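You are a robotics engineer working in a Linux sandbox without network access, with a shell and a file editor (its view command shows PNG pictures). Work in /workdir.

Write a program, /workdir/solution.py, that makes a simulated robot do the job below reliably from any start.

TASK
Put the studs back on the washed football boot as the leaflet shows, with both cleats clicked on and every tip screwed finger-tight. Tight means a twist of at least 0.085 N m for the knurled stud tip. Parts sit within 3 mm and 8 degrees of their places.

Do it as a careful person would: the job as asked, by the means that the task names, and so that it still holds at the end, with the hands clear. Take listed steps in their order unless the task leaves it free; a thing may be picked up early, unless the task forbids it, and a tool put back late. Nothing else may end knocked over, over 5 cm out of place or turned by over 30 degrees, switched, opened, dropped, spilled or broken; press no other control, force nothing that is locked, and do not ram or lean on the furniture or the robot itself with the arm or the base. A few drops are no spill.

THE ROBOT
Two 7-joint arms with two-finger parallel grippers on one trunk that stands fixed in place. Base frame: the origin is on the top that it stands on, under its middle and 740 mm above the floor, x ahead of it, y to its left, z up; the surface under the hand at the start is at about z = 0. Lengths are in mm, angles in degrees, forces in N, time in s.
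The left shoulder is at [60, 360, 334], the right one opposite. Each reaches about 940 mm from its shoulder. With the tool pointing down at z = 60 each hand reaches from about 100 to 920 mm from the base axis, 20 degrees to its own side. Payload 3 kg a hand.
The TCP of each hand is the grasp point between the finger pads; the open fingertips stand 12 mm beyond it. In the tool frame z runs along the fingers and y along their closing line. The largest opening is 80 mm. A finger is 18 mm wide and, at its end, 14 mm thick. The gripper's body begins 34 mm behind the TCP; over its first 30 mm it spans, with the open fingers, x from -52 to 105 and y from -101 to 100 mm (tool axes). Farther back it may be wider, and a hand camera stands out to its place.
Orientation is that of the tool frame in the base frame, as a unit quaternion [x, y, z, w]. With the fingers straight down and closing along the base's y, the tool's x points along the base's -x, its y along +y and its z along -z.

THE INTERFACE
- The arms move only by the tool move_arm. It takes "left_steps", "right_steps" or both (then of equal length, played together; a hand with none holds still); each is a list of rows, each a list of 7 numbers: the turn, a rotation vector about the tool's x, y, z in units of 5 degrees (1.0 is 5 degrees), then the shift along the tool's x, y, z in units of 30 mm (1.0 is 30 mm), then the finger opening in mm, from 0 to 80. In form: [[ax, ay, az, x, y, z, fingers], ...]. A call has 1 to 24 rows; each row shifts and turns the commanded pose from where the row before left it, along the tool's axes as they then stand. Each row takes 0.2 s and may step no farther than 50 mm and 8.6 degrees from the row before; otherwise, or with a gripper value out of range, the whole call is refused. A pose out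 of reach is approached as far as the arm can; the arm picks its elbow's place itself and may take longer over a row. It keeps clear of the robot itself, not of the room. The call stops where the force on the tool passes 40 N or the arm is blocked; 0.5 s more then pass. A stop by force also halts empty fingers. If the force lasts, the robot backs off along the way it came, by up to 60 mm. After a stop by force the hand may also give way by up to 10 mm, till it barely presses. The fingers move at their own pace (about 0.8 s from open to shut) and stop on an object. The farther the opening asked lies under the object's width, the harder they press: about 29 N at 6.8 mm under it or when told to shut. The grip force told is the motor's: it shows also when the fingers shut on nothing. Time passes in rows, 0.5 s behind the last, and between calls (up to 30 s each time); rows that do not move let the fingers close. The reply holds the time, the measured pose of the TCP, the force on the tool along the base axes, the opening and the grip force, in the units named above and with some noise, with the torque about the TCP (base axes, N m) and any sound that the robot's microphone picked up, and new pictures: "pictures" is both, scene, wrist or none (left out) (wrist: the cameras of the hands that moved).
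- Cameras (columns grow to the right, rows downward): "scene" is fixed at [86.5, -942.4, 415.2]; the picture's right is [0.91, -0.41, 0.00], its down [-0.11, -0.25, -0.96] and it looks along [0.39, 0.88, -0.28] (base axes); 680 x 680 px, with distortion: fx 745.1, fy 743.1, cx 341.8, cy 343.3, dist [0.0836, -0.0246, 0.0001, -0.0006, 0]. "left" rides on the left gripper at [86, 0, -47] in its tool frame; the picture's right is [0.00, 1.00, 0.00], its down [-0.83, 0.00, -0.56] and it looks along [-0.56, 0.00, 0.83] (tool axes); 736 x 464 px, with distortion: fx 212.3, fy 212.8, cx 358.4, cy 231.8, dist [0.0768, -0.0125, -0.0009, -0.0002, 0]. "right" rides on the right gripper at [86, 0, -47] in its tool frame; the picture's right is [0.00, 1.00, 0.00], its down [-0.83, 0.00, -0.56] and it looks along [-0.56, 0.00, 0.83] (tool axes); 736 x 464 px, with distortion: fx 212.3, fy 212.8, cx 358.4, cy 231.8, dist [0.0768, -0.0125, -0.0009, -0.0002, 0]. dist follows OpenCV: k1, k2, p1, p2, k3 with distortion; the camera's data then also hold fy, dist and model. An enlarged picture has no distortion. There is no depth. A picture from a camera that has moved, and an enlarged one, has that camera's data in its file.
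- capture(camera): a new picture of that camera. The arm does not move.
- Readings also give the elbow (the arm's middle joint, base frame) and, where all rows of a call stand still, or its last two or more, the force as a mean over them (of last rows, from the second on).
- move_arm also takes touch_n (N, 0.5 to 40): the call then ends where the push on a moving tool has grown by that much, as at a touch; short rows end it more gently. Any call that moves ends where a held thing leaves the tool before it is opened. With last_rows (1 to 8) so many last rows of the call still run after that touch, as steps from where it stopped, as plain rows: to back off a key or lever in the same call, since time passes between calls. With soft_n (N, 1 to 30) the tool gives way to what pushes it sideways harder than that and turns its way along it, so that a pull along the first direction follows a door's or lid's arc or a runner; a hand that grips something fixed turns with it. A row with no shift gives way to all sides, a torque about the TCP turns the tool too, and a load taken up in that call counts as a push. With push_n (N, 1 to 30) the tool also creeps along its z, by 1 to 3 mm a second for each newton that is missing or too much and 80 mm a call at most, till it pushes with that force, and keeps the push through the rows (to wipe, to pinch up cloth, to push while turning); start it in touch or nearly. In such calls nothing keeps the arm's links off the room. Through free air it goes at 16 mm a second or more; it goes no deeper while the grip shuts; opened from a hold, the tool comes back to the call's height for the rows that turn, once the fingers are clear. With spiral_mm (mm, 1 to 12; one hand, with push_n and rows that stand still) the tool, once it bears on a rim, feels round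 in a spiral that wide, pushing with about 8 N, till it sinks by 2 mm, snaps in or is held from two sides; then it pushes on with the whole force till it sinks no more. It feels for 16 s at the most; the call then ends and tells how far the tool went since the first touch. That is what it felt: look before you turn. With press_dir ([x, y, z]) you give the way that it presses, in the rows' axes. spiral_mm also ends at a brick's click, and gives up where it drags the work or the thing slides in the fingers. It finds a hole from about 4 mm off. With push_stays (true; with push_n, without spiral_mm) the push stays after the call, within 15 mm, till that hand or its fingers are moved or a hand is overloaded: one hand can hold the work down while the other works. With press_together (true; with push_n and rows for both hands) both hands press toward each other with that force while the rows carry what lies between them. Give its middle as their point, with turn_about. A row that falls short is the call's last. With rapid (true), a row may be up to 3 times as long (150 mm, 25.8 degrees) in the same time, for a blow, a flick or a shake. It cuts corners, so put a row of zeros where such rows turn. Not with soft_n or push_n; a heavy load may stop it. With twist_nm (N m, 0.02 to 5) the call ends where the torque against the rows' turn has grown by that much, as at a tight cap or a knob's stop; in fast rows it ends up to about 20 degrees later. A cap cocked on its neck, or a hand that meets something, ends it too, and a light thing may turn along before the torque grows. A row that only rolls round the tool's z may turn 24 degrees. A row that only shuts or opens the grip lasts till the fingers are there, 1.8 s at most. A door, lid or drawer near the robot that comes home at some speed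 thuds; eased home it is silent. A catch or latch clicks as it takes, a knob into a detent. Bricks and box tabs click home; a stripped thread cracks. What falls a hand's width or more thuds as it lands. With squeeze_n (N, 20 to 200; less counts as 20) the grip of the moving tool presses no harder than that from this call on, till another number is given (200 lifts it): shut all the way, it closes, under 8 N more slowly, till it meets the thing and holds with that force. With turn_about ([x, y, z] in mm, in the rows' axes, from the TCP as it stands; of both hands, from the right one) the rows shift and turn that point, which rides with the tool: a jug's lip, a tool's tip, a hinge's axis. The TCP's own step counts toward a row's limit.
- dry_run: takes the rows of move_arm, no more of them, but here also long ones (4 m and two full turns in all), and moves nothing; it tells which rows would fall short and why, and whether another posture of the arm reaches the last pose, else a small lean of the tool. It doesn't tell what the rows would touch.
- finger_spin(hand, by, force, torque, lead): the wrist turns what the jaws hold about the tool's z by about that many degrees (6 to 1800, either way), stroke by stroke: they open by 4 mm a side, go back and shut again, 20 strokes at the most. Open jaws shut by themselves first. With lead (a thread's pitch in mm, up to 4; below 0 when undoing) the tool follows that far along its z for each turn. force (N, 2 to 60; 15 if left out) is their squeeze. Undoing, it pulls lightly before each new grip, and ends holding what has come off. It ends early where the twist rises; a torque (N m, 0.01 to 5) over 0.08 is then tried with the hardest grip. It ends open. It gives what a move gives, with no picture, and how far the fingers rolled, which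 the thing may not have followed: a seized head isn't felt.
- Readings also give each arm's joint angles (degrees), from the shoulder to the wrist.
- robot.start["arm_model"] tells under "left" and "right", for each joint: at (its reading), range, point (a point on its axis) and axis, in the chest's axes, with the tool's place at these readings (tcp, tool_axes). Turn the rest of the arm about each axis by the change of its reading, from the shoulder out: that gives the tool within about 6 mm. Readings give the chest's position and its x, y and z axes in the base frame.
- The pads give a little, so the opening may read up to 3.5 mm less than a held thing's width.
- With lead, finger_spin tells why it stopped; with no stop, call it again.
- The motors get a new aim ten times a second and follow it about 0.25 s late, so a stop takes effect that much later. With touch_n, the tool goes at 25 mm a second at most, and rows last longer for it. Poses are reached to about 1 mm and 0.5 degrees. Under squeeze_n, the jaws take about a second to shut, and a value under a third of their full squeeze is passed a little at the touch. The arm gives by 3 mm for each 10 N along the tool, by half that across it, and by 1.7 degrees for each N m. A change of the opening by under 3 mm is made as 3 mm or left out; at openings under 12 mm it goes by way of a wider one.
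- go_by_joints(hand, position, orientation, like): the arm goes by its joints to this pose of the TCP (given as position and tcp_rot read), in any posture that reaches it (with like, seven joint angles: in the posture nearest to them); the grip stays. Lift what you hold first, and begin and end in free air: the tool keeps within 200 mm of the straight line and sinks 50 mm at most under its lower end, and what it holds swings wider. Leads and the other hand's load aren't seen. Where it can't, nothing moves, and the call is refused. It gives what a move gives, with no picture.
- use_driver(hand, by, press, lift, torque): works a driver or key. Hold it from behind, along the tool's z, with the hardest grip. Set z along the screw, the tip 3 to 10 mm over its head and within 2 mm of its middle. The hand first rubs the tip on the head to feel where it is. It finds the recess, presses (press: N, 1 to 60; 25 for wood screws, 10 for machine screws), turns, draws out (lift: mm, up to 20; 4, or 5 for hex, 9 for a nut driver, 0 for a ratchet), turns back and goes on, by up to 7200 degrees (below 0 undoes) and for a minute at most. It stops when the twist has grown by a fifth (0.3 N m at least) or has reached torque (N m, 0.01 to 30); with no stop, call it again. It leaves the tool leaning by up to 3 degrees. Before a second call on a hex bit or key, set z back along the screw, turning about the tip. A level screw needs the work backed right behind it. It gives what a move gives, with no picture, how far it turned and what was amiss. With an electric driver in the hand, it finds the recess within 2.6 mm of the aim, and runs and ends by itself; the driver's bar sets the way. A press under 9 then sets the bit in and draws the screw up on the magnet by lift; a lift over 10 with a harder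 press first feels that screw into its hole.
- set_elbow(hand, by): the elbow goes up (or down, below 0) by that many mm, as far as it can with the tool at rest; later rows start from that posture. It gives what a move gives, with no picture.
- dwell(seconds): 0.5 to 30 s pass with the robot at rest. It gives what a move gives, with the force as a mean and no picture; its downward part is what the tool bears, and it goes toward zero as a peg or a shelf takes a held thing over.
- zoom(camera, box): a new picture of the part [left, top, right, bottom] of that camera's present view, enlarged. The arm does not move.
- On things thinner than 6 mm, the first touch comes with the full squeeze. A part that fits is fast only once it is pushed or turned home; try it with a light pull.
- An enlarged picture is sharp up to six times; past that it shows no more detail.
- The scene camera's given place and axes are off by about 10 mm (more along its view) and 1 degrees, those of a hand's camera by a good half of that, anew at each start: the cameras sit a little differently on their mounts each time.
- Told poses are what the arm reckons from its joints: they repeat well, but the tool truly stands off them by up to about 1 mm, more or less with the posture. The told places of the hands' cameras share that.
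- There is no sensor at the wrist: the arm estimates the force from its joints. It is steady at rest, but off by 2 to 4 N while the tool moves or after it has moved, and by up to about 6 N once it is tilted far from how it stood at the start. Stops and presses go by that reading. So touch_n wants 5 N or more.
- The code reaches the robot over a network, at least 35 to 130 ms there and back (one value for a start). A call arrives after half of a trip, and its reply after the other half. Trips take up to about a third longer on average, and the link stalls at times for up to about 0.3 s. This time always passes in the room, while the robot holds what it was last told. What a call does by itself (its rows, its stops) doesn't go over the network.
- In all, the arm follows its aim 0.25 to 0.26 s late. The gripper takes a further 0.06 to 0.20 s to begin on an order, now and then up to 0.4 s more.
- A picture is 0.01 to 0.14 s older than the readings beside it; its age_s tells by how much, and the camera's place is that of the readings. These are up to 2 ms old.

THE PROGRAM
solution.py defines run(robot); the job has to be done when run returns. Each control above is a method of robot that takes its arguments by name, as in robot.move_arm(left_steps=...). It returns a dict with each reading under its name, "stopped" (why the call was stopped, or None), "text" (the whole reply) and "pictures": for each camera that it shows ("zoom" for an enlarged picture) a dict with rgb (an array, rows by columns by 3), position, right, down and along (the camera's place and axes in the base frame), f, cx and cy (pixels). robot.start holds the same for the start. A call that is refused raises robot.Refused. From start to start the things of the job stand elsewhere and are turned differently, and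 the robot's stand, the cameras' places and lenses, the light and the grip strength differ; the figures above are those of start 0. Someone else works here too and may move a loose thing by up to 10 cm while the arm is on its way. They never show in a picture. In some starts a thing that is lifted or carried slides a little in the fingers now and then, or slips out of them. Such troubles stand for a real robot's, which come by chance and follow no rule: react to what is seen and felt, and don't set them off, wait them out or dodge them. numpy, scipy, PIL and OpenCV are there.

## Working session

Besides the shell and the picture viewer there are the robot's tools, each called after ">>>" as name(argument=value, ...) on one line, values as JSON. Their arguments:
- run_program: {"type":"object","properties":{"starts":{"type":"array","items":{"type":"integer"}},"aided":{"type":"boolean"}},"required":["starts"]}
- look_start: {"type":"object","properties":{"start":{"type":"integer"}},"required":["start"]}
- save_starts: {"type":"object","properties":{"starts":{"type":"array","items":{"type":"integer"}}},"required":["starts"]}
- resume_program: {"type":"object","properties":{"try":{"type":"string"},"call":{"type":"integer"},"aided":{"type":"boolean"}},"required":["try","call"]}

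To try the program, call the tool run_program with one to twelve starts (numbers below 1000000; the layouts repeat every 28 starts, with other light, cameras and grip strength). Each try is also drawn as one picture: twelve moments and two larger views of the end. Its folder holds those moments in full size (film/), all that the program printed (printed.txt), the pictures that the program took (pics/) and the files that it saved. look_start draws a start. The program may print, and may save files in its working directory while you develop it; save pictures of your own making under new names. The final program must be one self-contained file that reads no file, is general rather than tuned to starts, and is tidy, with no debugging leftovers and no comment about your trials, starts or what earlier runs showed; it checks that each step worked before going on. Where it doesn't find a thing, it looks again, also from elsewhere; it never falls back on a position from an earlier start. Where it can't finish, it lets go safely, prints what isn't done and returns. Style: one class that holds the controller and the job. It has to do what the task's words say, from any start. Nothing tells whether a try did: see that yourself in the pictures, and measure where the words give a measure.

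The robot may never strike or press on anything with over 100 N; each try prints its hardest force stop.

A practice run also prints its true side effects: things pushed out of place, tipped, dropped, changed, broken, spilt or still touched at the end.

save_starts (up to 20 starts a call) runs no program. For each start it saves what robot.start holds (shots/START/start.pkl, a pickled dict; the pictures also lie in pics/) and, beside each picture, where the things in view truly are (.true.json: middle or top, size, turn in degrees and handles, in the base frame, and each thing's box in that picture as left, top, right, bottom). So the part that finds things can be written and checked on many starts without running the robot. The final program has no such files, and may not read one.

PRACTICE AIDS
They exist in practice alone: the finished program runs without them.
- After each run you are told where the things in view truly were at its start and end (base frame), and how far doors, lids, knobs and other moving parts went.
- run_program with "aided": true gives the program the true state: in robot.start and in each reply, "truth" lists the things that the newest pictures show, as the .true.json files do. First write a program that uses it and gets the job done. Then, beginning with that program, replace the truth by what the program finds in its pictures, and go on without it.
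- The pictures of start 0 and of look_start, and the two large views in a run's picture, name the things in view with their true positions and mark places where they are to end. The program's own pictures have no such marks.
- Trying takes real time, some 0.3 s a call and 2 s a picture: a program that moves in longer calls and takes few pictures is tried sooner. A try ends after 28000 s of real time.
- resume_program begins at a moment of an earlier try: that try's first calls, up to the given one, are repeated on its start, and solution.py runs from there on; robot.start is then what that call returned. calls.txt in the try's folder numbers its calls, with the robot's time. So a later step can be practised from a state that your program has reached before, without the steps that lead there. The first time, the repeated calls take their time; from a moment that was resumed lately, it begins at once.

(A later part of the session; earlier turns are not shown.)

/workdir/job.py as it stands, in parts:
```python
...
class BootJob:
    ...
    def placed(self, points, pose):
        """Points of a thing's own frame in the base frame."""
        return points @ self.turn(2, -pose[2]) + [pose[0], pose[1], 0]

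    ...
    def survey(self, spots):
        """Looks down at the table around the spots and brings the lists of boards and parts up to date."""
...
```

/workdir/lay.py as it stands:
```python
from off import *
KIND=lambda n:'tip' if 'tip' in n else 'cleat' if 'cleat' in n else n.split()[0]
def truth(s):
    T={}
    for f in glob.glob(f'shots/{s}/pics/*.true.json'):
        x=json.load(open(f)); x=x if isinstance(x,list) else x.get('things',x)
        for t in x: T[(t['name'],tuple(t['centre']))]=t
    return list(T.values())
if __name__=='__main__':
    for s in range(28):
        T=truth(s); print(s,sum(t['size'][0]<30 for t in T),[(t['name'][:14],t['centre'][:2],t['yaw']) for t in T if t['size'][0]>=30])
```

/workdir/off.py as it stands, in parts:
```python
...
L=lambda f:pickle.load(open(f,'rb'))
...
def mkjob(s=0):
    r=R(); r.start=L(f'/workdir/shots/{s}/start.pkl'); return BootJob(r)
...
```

>>> run_program(starts=[15,17,18,19,21,22,23,25,27], aided=true)

```text
start 15: the program ran to its end; ended at 85 s after 85 calls; force stops 0; side effects: none; picture: runs/030_start15/film.png
truly, at the start (base frame, mm): orange stud collar middle [349.0, 300.0, 21.0], turned -80.0 degrees; orange stud collar middle [358.0, 250.0, 21.0], turned -80.0 degrees; white stud collar middle [366.0, 201.0, 20.0], turned -80.0 degrees; white stud collar middle [374.0, 152.0, 20.0], turned -80.0 degrees; white stud collar middle [399.0, 308.0, 20.0], turned -80.0 degrees; white stud collar middle [407.0, 259.0, 20.0], turned -80.0 degrees; blue cleat middle [252.0, 356.0, 7.0], turned -28.0 degrees; blue cleat middle [232.0, 306.0, 7.0], turned -170.0 degrees; knurled stud tip middle [385.0, -423.0, 8.0], turned -156.0 degrees; knurled stud tip middle [412.0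, -44.0, 8.0], turned 21.0 degrees; knurled stud tip middle [338.0, -447.0, 8.0], turned -106.0 degrees; knurled stud tip middle [351.0, -389.0, 8.0], turned -170.0 degrees; football boot middle [290.0, -50.0, 96.0], turned -90.0 degrees; boot leaflet middle [653.0, -259.0, 133.0], turned -89.0 degrees
truly, at the end (base frame, mm): orange stud collar middle [349.0, 300.0, 21.0], turned -80.0 degrees; orange stud collar middle [358.0, 250.0, 21.0], turned -80.0 degrees; white stud collar middle [366.0, 201.0, 20.0], turned -80.0 degrees; white stud collar middle [374.0, 152.0, 20.0], turned -80.0 degrees; white stud collar middle [399.0, 308.0, 20.0], turned -80.0 degrees; white stud collar middle [407.0, 259.0, 20.0], turned -80.0 degrees; blue cleat middle [252.0, 356.0, 7.0], turned -28.0 degrees; blue cleat middle [232.0, 306.0, 7.0], turned -170.0 degrees; knurled stud tip middle [385.0, -423.0, 8.0], turned -156.0 degrees; knurled stud tip middle [412.0, -44.0, 8.0], turned 21.0 degrees; knurled stud tip middle [195.0, -103.0, 8.0], turned 100.0 degrees; knurled stud tip middle [338.0, -447.0, 8.0], turned -106.0 degrees; knurled stud tip middle [249.0, -228.0, 8.0], turned -76.0 degrees; knurled stud tip middle [351.0, -389.0, 8.0], turned -170.0 degrees; drilled block middle [320.0, -300.0, 9.0], turned -90.0 degrees; football boot middle [290.0, -50.0, 96.0], turned -90.0 degrees

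start 17: the program ran to its end; ended at 83 s after 83 calls; force stops 0; side effects: none; picture: runs/030_start17/film.png
truly, at the start (base frame, mm): orange stud collar middle [299.0, 323.0, 21.0], turned -107.0 degrees; orange stud collar middle [284.0, 276.0, 21.0], turned -107.0 degrees; white stud collar middle [269.0, 228.0, 20.0], turned -107.0 degrees; white stud collar middle [254.0, 180.0, 20.0], turned -107.0 degrees; white stud collar middle [347.0, 308.0, 20.0], turned -107.0 degrees; white stud collar middle [332.0, 260.0, 20.0], turned -107.0 degrees; blue cleat middle [219.0, 30.0, 7.0], turned -74.0 degrees; blue cleat middle [427.0, -83.0, 7.0], turned -38.0 degrees; knurled stud tip middle [297.0, -413.0, 8.0], turned 52.0 degrees; knurled stud tip middle [235.0, -332.0, 8.0], turned 131.0 degrees; knurled stud tip middle [357.0, -1.0, 8.0], turned 41.0 degrees; knurled stud tip middle [386.0, -152.0, 8.0], turned 149.0 degrees; knurled stud tip middle [429.0, -169.0, 8.0], turned 124.0 degrees; boot leaflet middle [620.0, -238.0, 133.0], turned -103.0 degrees; football boot middle [290.0, -50.0, 96.0], turned -90.0 degrees; drilled block middle [353.0, -342.0, 9.0], turned -111.0 degrees
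truly, at the end (base frame, mm): orange stud collar middle [299.0, 323.0, 21.0], turned -107.0 degrees; orange stud collar middle [284.0, 276.0, 21.0], turned -107.0 degrees; white stud collar middle [269.0, 228.0, 20.0], turned -107.0 degrees; white stud collar middle [254.0, 180.0, 20.0], turned -107.0 degrees; white stud collar middle [347.0, 308.0, 20.0], turned -107.0 degrees; white stud collar middle [332.0, 260.0, 20.0], turned -107.0 degrees; blue cleat middle [219.0, 30.0, 7.0], turned -74.0 degrees; blue cleat middle [427.0, -83.0, 7.0], turned -38.0 degrees; knurled stud tip middle [245.0, -418.0, 8.0], turned 18.0 degrees; knurled stud tip middle [297.0, -413.0, 8.0], turned 52.0 degrees; knurled stud tip middle [235.0, -332.0, 8.0], turned 131.0 degrees; knurled stud tip middle [357.0, -1.0, 8.0], turned 41.0 degrees; knurled stud tip middle [386.0, -152.0, 8.0], turned 149.0 degrees; knurled stud tip middle [429.0, -169.0, 8.0], turned 124.0 degrees; drilled block middle [353.0, -342.0, 9.0], turned -111.0 degrees; boot leaflet middle [620.0, -238.0, 133.0], turned -103.0 degrees

start 18: the program ran to its end; ended at 87 s after 85 calls; force stops 0; side effects: none; picture: runs/030_start18/film.png
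truly, at the start (base frame, mm): orange stud collar middle [214.0, 276.0, 21.0], turned -121.0 degrees; orange stud collar middle [188.0, 233.0, 21.0], turned -121.0 degrees; white stud collar middle [162.0, 190.0, 20.0], turned -121.0 degrees; white stud collar middle [136.0, 148.0, 20.0], turned -121.0 degrees; white stud collar middle [257.0, 249.0, 20.0], turned -121.0 degrees; white stud collar middle [230.0, 207.0, 20.0], turned -121.0 degrees; blue cleat middle [437.0, 224.0, 7.0], turned -111.0 degrees; blue cleat middle [444.0, 82.0, 7.0], turned -44.0 degrees; knurled stud tip middle [352.0, -110.0, 8.0], turned -116.0 degrees; knurled stud tip middle [414.0, -301.0, 8.0], turned 33.0 degrees; knurled stud tip middle [352.0, -197.0, 8.0], turned 24.0 degrees; knurled stud tip middle [186.0, -174.0, 8.0], turned 99.0 degrees; knurled stud tip middle [402.0, -95.0, 8.0], turned 142.0 degrees; knurled stud tip middle [276.0, -220.0, 8.0], turned 80.0 degrees; boot leaflet middle [581.0, -274.0, 133.0], turned -82.0 degrees; football boot middle [290.0, -50.0, 96.0], turned -90.0 degrees
truly, at the end (base frame, mm): orange stud collar middle [214.0, 276.0, 21.0], turned -121.0 degrees; orange stud collar middle [188.0, 233.0, 21.0], turned -121.0 degrees; white stud collar middle [162.0, 190.0, 20.0], turned -121.0 degrees; white stud collar middle [136.0, 148.0, 20.0], turned -121.0 degrees; white stud collar middle [257.0, 249.0, 20.0], turned -121.0 degrees; white stud collar middle [230.0, 207.0, 20.0], turned -121.0 degrees; blue cleat middle [437.0, 224.0, 7.0], turned -111.0 degrees; blue cleat middle [444.0, 82.0, 7.0], turned -44.0 degrees; knurled stud tip middle [352.0, -110.0, 8.0], turned -116.0 degrees; knurled stud tip middle [414.0, -301.0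, 8.0], turned 33.0 degrees; knurled stud tip middle [352.0, -197.0, 8.0], turned 24.0 degrees; knurled stud tip middle [186.0, -174.0, 8.0], turned 99.0 degrees; knurled stud tip middle [402.0, -95.0, 8.0], turned 142.0 degrees; knurled stud tip middle [276.0, -220.0, 8.0], turned 80.0 degrees; boot leaflet middle [581.0, -274.0, 133.0], turned -82.0 degrees; football boot middle [290.0, -50.0, 96.0], turned -90.0 degrees

start 19: the program ran to its end; ended at 93 s after 86 calls; force stops 0; side effects: none; picture: runs/030_start19/film.png
truly, at the start (base frame, mm): orange stud collar middle [373.0, 385.0, 21.0], turned -112.0 degrees; orange stud collar middle [354.0, 338.0, 21.0], turned -112.0 degrees; white stud collar middle [335.0, 292.0, 20.0], turned -112.0 degrees; white stud collar middle [317.0, 246.0, 20.0], turned -112.0 degrees; white stud collar middle [419.0, 366.0, 20.0], turned -112.0 degrees; white stud collar middle [400.0, 320.0, 20.0], turned -112.0 degrees; blue cleat middle [203.0, 7.0, 7.0], turned 28.0 degrees; blue cleat middle [229.0, 269.0, 7.0], turned -14.0 degrees; knurled stud tip middle [342.0, -319.0, 8.0], turned 168.0 degrees; knurled stud tip middle [368.0, -53.0, 8.0], turned 86.0 degrees; knurled stud tip middle [207.0, -141.0, 8.0], turned 20.0 degrees; knurled stud tip middle [392.0, 21.0, 8.0], turned -24.0 degrees; knurled stud tip middle [395.0, 64.0, 8.0], turned -155.0 degrees; knurled stud tip middle [265.0, -305.0, 8.0], turned 171.0 degrees; football boot middle [290.0, 50.0, 96.0], turned -90.0 degrees; boot leaflet middle [542.0, -258.0, 133.0], turned -79.0 degrees
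truly, at the end (base frame, mm): orange stud collar middle [373.0, 385.0, 21.0], turned -112.0 degrees; orange stud collar middle [354.0, 338.0, 21.0], turned -112.0 degrees; white stud collar middle [335.0, 292.0, 20.0], turned -112.0 degrees; white stud collar middle [317.0, 246.0, 20.0], turned -112.0 degrees; white stud collar middle [419.0, 366.0, 20.0], turned -112.0 degrees; white stud collar middle [400.0, 320.0, 20.0], turned -112.0 degrees; blue cleat middle [203.0, 7.0, 7.0], turned 28.0 degrees; blue cleat middle [229.0, 269.0, 7.0], turned -14.0 degrees; knurled stud tip middle [342.0, -319.0, 8.0], turned 168.0 degrees; knurled stud tip middle [368.0, -53.0, 8.0], turned 86.0 degrees; knurled stud tip middle [207.0, -141.0, 8.0], turned 20.0 degrees; knurled stud tip middle [392.0, 21.0, 8.0], turned -24.0 degrees; knurled stud tip middle [395.0, 64.0, 8.0], turned -155.0 degrees; knurled stud tip middle [265.0, -305.0, 8.0], turned 171.0 degrees; boot leaflet middle [542.0, -258.0, 133.0], turned -79.0 degrees; football boot middle [290.0, 50.0, 96.0], turned -90.0 degrees

start 21: the program ran to its end; ended at 88 s after 84 calls; force stops 0; side effects: none; picture: runs/030_start21/film.png
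truly, at the start (base frame, mm): orange stud collar middle [380.0, 406.0, 21.0], turned -88.0 degrees; orange stud collar middle [381.0, 356.0, 21.0], turned -88.0 degrees; white stud collar middle [383.0, 306.0, 20.0], turned -88.0 degrees; white stud collar middle [384.0, 256.0, 20.0], turned -88.0 degrees; white stud collar middle [430.0, 407.0, 20.0], turned -88.0 degrees; white stud collar middle [431.0, 357.0, 20.0], turned -88.0 degrees; blue cleat middle [423.0, 517.0, 7.0], turned 6.0 degrees; knurled stud tip middle [406.0, 189.0, 8.0], turned 38.0 degrees; knurled stud tip middle [413.0, 113.0, 8.0], turned 29.0 degrees; boot leaflet middle [541.0, -180.0, 133.0], turned -86.0 degrees; peg board middle [407.0, 332.0, 10.0], turned -88.0 degrees; football boot middle [290.0, 150.0, 96.0], turned -90.0 degrees
truly, at the end (base frame, mm): orange stud collar middle [380.0, 406.0, 21.0], turned -88.0 degrees; orange stud collar middle [381.0, 356.0, 21.0], turned -88.0 degrees; white stud collar middle [383.0, 306.0, 20.0], turned -88.0 degrees; white stud collar middle [384.0, 256.0, 20.0], turned -88.0 degrees; white stud collar middle [430.0, 407.0, 20.0], turned -88.0 degrees; white stud collar middle [431.0, 357.0, 20.0], turned -88.0 degrees; knurled stud tip middle [406.0, 189.0, 8.0], turned 38.0 degrees; knurled stud tip middle [349.0, -239.0, 8.0], turned -89.0 degrees; knurled stud tip middle [217.0, 33.0, 8.0], turned 77.0 degrees; knurled stud tip middle [413.0, 113.0, 8.0], turned 29.0 degrees; knurled stud tip middle [250.0, 16.0, 8.0], turned -38.0 degrees; knurled stud tip middle [254.0, -66.0, 8.0], turned -85.0 degrees; boot leaflet middle [541.0, -180.0, 133.0], turned -86.0 degrees; drilled block middle [320.0, -100.0, 9.0], turned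 -90.0 degrees; football boot middle [290.0, 150.0, 96.0], turned -90.0 degrees

start 22: the program ran to its end; ended at 88 s after 84 calls; force stops 0; side effects: none; picture: runs/030_start22/film.png
truly, at the start (base frame, mm): orange stud collar middle [301.0, 327.0, 21.0], turned -80.0 degrees; orange stud collar middle [309.0, 278.0, 21.0], turned -80.0 degrees; white stud collar middle [318.0, 229.0, 20.0], turned -80.0 degrees; white stud collar middle [326.0, 179.0, 20.0], turned -80.0 degrees; white stud collar middle [351.0, 336.0, 20.0], turned -80.0 degrees; white stud collar middle [359.0, 286.0, 20.0], turned -80.0 degrees; blue cleat middle [411.0, 120.0, 7.0], turned 103.0 degrees; knurled stud tip middle [327.0, -390.0, 8.0], turned -17.0 degrees; knurled stud tip middle [399.0, -50.0, 8.0], turned 78.0 degrees; knurled stud tip middle [404.0, -309.0, 8.0], turned -24.0 degrees; knurled stud tip middle [416.0, -92.0, 8.0], turned 118.0 degrees; knurled stud tip middle [263.0, -184.0, 8.0], turned 10.0 degrees; boot leaflet middle [629.0, -248.0, 133.0], turned -99.0 degrees; football boot middle [290.0, -50.0, 96.0], turned -90.0 degrees
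truly, at the end (base frame, mm): orange stud collar middle [301.0, 327.0, 21.0], turned -80.0 degrees; orange stud collar middle [309.0, 278.0, 21.0], turned -80.0 degrees; white stud collar middle [318.0, 229.0, 20.0], turned -80.0 degrees; white stud collar middle [326.0, 179.0, 20.0], turned -80.0 degrees; white stud collar middle [351.0, 336.0, 20.0], turned -80.0 degrees; white stud collar middle [359.0, 286.0, 20.0], turned -80.0 degrees; blue cleat middle [209.0, 170.0, 7.0], turned -80.0 degrees; blue cleat middle [411.0, 120.0, 7.0], turned 103.0 degrees; knurled stud tip middle [238.0, -298.0, 8.0], turned 95.0 degrees; knurled stud tip middle [327.0, -390.0, 8.0], turned -17.0 degrees; knurled stud tip middle [399.0, -50.0, 8.0], turned 78.0 degrees; knurled stud tip middle [404.0, -309.0, 8.0], turned -24.0 degrees; knurled stud tip middle [416.0, -92.0, 8.0], turned 118.0 degrees; knurled stud tip middle [263.0, -184.0, 8.0], turned 10.0 degrees; drilled block middle [320.0, -300.0, 9.0], turned -90.0 degrees; boot leaflet middle [629.0, -248.0, 133.0], turned -99.0 degrees

start 23: the program ran to its end; ended at 111 s after 99 calls; force stops 0; side effects: none; picture: runs/030_start23/film.png
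truly, at the start (base frame, mm): orange stud collar middle [209.0, 299.0, 21.0], turned -108.0 degrees; orange stud collar middle [193.0, 252.0, 21.0], turned -108.0 degrees; white stud collar middle [177.0, 204.0, 20.0], turned -108.0 degrees; white stud collar middle [256.0, 284.0, 20.0], turned -108.0 degrees; white stud collar middle [240.0, 236.0, 20.0], turned -108.0 degrees; blue cleat middle [388.0, 105.0, 7.0], turned -163.0 degrees; blue cleat middle [369.0, 13.0, 7.0], turned -34.0 degrees; knurled stud tip middle [180.0, -310.0, 8.0], turned 9.0 degrees; knurled stud tip middle [365.0, -441.0, 8.0], turned -120.0 degrees; knurled stud tip middle [351.0, -113.0, 8.0], turned 28.0 degrees; boot leaflet middle [514.0, -338.0, 133.0], turned -96.0 degrees; football boot middle [240.0, -100.0, 96.0], turned -90.0 degrees
truly, at the end (base frame, mm): orange stud collar middle [209.0, 299.0, 21.0], turned -108.0 degrees; orange stud collar middle [193.0, 252.0, 21.0], turned -108.0 degrees; white stud collar middle [177.0, 204.0, 20.0], turned -108.0 degrees; white stud collar middle [162.0, 157.0, 20.0], turned -108.0 degrees; white stud collar middle [256.0, 284.0, 20.0], turned -108.0 degrees; white stud collar middle [240.0, 236.0, 20.0], turned -108.0 degrees; blue cleat middle [388.0, 105.0, 7.0], turned -163.0 degrees; blue cleat middle [369.0, 13.0, 7.0], turned -34.0 degrees; knurled stud tip middle [299.0, -19.0, 8.0], turned -54.0 degrees; knurled stud tip middle [336.0, -176.0, 8.0], turned 123.0 degrees; knurled stud tip middle [180.0, -310.0, 8.0], turned 9.0 degrees; knurled stud tip middle [365.0, -441.0, 8.0], turned -120.0 degrees; knurled stud tip middle [351.0, -113.0, 8.0], turned 28.0 degrees; knurled stud tip middle [174.0, -425.0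, 8.0], turned -128.0 degrees; boot leaflet middle [514.0, -338.0, 133.0], turned -96.0 degrees; drilled block middle [270.0, -350.0, 9.0], turned -90.0 degrees

start 25: the program ran to its end; ended at 133 s after 103 calls; force stops 0; side effects: none; picture: runs/030_start25/film.png
truly, at the start (base frame, mm): orange stud collar middle [145.0, 237.0, 21.0], turned -74.0 degrees; orange stud collar middle [159.0, 188.0, 21.0], turned -74.0 degrees; white stud collar middle [172.0, 140.0, 20.0], turned -74.0 degrees; white stud collar middle [186.0, 92.0, 20.0], turned -74.0 degrees; white stud collar middle [193.0, 250.0, 20.0], turned -74.0 degrees; white stud collar middle [207.0, 202.0, 20.0], turned -74.0 degrees; blue cleat middle [340.0, 75.0, 7.0], turned -17.0 degrees; blue cleat middle [143.0, 9.0, 7.0], turned -21.0 degrees; knurled stud tip middle [118.0, -162.0, 8.0], turned 30.0 degrees; knurled stud tip middle [344.0, -93.0, 8.0], turned -124.0 degrees; boot leaflet middle [511.0, -423.0, 133.0], turned -92.0 degrees
truly, at the end (base frame, mm): orange stud collar middle [145.0, 237.0, 21.0], turned -74.0 degrees; orange stud collar middle [159.0, 188.0, 21.0], turned -74.0 degrees; white stud collar middle [172.0, 140.0, 20.0], turned -74.0 degrees; white stud collar middle [186.0, 92.0, 20.0], turned -74.0 degrees; white stud collar middle [193.0, 250.0, 20.0], turned -74.0 degrees; white stud collar middle [207.0, 202.0, 20.0], turned -74.0 degrees; blue cleat middle [340.0, 75.0, 7.0], turned -17.0 degrees; blue cleat middle [143.0, 9.0, 7.0], turned -21.0 degrees; knurled stud tip middle [118.0, -162.0, 8.0], turned 30.0 degrees; knurled stud tip middle [277.0, -276.0, 8.0], turned 105.0 degrees; knurled stud tip middle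 [299.0, -533.0, 8.0], turned 123.0 degrees; knurled stud tip middle [344.0, -93.0, 8.0], turned -124.0 degrees; knurled stud tip middle [321.0, -188.0, 8.0], turned -34.0 degrees; knurled stud tip middle [157.0, -492.0, 8.0], turned 37.0 degrees; boot leaflet middle [511.0, -423.0, 133.0], turned -92.0 degrees; drilled block middle [220.0, -400.0, 9.0], turned -90.0 degrees

start 27: the program ran to its end; ended at 79 s after 84 calls; force stops 0; side effects: none; picture: runs/030_start27/film.png
truly, at the start (base frame, mm): orange stud collar middle [275.0, 327.0, 21.0], turned -130.0 degrees; orange stud collar middle [243.0, 289.0, 21.0], turned -130.0 degrees; white stud collar middle [211.0, 250.0, 20.0], turned -130.0 degrees; white stud collar middle [180.0, 212.0, 20.0], turned -130.0 degrees; white stud collar middle [314.0, 295.0, 20.0], turned -130.0 degrees; white stud collar middle [282.0, 257.0, 20.0], turned -130.0 degrees; blue cleat middle [222.0, 6.0, 7.0], turned -4.0 degrees; blue cleat middle [205.0, 49.0, 7.0], turned -159.0 degrees; knurled stud tip middle [204.0, -124.0, 8.0], turned 115.0 degrees; knurled stud tip middle [424.0, -50.0, 8.0], turned -108.0 degrees; knurled stud tip middle [386.0, -138.0, 8.0], turned 43.0 degrees; knurled stud tip middle [382.0, -317.0, 8.0], turned 164.0 degrees; knurled stud tip middle [237.0, -257.0, 8.0], turned 161.0 degrees; knurled stud tip middle [200.0, -307.0, 8.0], turned 92.0 degrees; boot leaflet middle [593.0, -263.0, 133.0], turned -96.0 degrees; football boot middle [290.0, -50.0, 96.0], turned -90.0 degrees
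truly, at the end (base frame, mm): orange stud collar middle [275.0, 327.0, 21.0], turned -130.0 degrees; orange stud collar middle [243.0, 289.0, 21.0], turned -130.0 degrees; white stud collar middle [211.0, 250.0, 20.0], turned -130.0 degrees; white stud collar middle [180.0, 212.0, 20.0], turned -130.0 degrees; white stud collar middle [314.0, 295.0, 20.0], turned -130.0 degrees; white stud collar middle [282.0, 257.0, 20.0], turned -130.0 degrees; blue cleat middle [222.0, 6.0, 7.0], turned -4.0 degrees; blue cleat middle [205.0, 49.0, 7.0], turned -159.0 degrees; knurled stud tip middle [204.0, -124.0, 8.0], turned 115.0 degrees; knurled stud tip middle [424.0, -50.0, 8.0], turned -108.0 degrees; knurled stud tip middle [386.0, -138.0, 8.0], turned 43.0 degrees; knurled stud tip middle [382.0, -317.0, 8.0], turned 164.0 degrees; knurled stud tip middle [237.0, -257.0, 8.0], turned 161.0 degrees; knurled stud tip middle [200.0, -307.0, 8.0], turned 92.0 degrees; boot leaflet middle [593.0, -263.0, 133.0], turned -96.0 degrees; drilled block middle [320.0, -300.0, 9.0], turned -90.0 degrees
```

```bash
cd /workdir && cat > db.py <<'E'
from off import *
from lay import truth, KIND
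def build():
    DB={}
    for s in range(28):
        f=glob.glob(f'runs/02[69]_start{s}/s00.pkl')+glob.glob(f'runs/030_start{s}/s00.pkl')
        if f: d=L(f[0])
        elif s in (8,16,20,24): d=L(f'runs/022_start{s}/survey.pkl')
        else: d=L(f'runs/021_start{s}/survey.pkl')
        T=d['truth']; T=list(T.values()) if isinstance(T,dict) else T
        T={(t['name'],tuple(t['centre'])):t for t in truth(s)+list(T)}
        T=list(T.values())
        b=[t for t in T if 'football' in t['name']][0]['centre']
        boards=dict(d.get('boards',{}))
        for t in T:
            if 'peg b' in t['name']: boards['peg board']=np.r_[t['centre'][:2],t['yaw']]
            if 'block' in t['name']: boards['block']=np.r_[t['centre'][:2],t['yaw']]
        DB[s]=dict(boot=np.r_[b[:2],0.],leaflet=d['leaflet'],boards=boards,seen_boards=d.get('boards',{}),parts=[t for t in T if t['size'][0]<30],seen=d.get('loose'),T=T,sole=d.get('sole'))
    return DB
if __name__=='__main__':
    DB=build(); pickle.dump(DB,open('db.pkl','wb'))
    for s,d in DB.items():
        msg=''
        if d['seen'] is not None:
            errs=[]
            for t in d['parts']:
                m=min(d['seen'],key=lambda p:np.linalg.norm(p['at'][:2]-t['centre'][:2])); e=np.linalg.norm(m['at'][:2]-t['centre'][:2])
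                if e>10: msg+=f" MISS {KIND(t['name'])}{t['centre']}"
                elif m['kind']!=KIND(t['name']): msg+=f" KIND {KIND(t['name'])}{t['centre']}"
                else: errs.append(e)
            for p in d['seen']:
                if min(np.linalg.norm(p['at'][:2]-t['centre'][:2]) for t in d['parts'])>10: msg+=f" FALSE {p['kind']}{p['at'][:2].round()}{p['merit']:.2f}"
            msg=f'err{max(errs):.1f} minmerit{min(p["merit"] for p in d["seen"]):.2f} B{len(d["seen_boards"])}'+msg
        lf=[t for t in d['T'] if 'leaflet' in t['name']]
        le=mkjob(s).placed(np.array([96.5,0,0]),d['leaflet'])[:2]-lf[0]['centre'][:2] if lf else None
        print(s,d['boot'][:2].astype(int),len(d['parts']),len(d['boards']),le.round().astype(int),[(t['tilt']) for t in d['parts'] if t['tilt']],msg)
    print([t for t in DB[8]['parts'] if t['tilt']])
E
python db.py
```

```text
0 [290 -50] 14 2 [-3 -5] [180] 
1 [240  50] 14 2 [-1  2] [] err2.7 minmerit1.18 B2
2 [ 290 -100] 14 2 [1 0] [] err2.4 minmerit0.98 B2 FALSE white[ 219. -168.]1.29 FALSE tip[ 337. -122.]1.06 FALSE tip[384. -28.]1.04 FALSE tip[ 246. -125.]0.98
3 [290 -50] 14 2 [-1  1] [] err1.5 minmerit1.25 B2
4 [290  50] 14 2 [ 2 -3] [] err2.2 minmerit1.27 B2
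5 [240 -50] 14 2 [2 2] [88] err3.0 minmerit0.92 B2 FALSE tip[356.  64.]0.92
6 [ 240 -200] 14 2 [2 6] [] err1.1 minmerit0.95 B2 FALSE tip[ 348. -112.]0.95
7 [290  50] 14 2 [ 1 -1] [] err2.0 minmerit1.03 B2 FALSE white[ 310. -109.]1.12 FALSE tip[368. 195.]1.03 FALSE tip[450. 206.]1.03
8 [290   0] 14 2 [-4  6] [90] 
9 [290  50] 14 2 [3 4] [] err1.6 minmerit0.97 B2 FALSE tip[400. 161.]0.97
10 [290 150] 14 2 [ 2 -2] [] err1.3 minmerit1.25 B2
11 [290 -50] 14 2 [4 4] [90] err4.5 minmerit1.27 B2
12 [240 100] 14 2 [2 0] [] err1.7 minmerit1.10 B2 FALSE white[259. -59.]1.10
13 [290 -50] 14 2 [2 1] [] err2.5 minmerit1.24 B2
14 [ 290 -150] 14 2 [2 1] [] err2.1 minmerit1.30 B2 MISS tip[259.0, -77.0, 18.0]
15 [290 -50] 14 2 [ 2 -1] [] err1.8 minmerit1.05 B2 FALSE tip[334. -66.]1.05
16 [290  50] 14 2 [-5 -4] [180] 
17 [290 -50] 14 2 [ 3 -1] [] err2.1 minmerit1.03 B2 FALSE tip[336. -70.]1.03
18 [290 -50] 14 2 [4 2] [] err4.0 minmerit1.16 B2 FALSE tip[185. 124.]1.18 FALSE tip[210. 165.]1.16
19 [290  50] 14 2 [1 0] [] err3.5 minmerit1.08 B2 FALSE white[ 313. -110.]1.08
20 [290   0] 14 2 [-2  2] [90, 135] 
21 [290 150] 14 2 [ 1 -2] [] err4.0 minmerit0.92 B2 FALSE tip[276. -22.]0.98 FALSE tip[366. 228.]0.92
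22 [290 -50] 14 2 [2 1] [] err2.2 minmerit1.30 B2
23 [ 240 -100] 14 2 [ 3 -1] [] err2.0 minmerit1.33 B2
24 [290 -50] 14 2 [-2  4] [90] 
25 [ 190 -150] 14 2 [5 4] [] err4.6 minmerit1.20 B2
26 [190   0] 14 2 [1 4] [90] 
27 [290 -50] 14 2 [3 1] [] err2.1 minmerit1.14 B2 FALSE tip[224. 181.]1.14
[{'name': 'knurled stud tip', 'centre': [189.0, -134.0, 7.0], 'size': [14.0, 14.0, 16.0], 'yaw': -83.0, 'tilt': 90, 'foot_top_z': [-1.0, 15.0]}]
```

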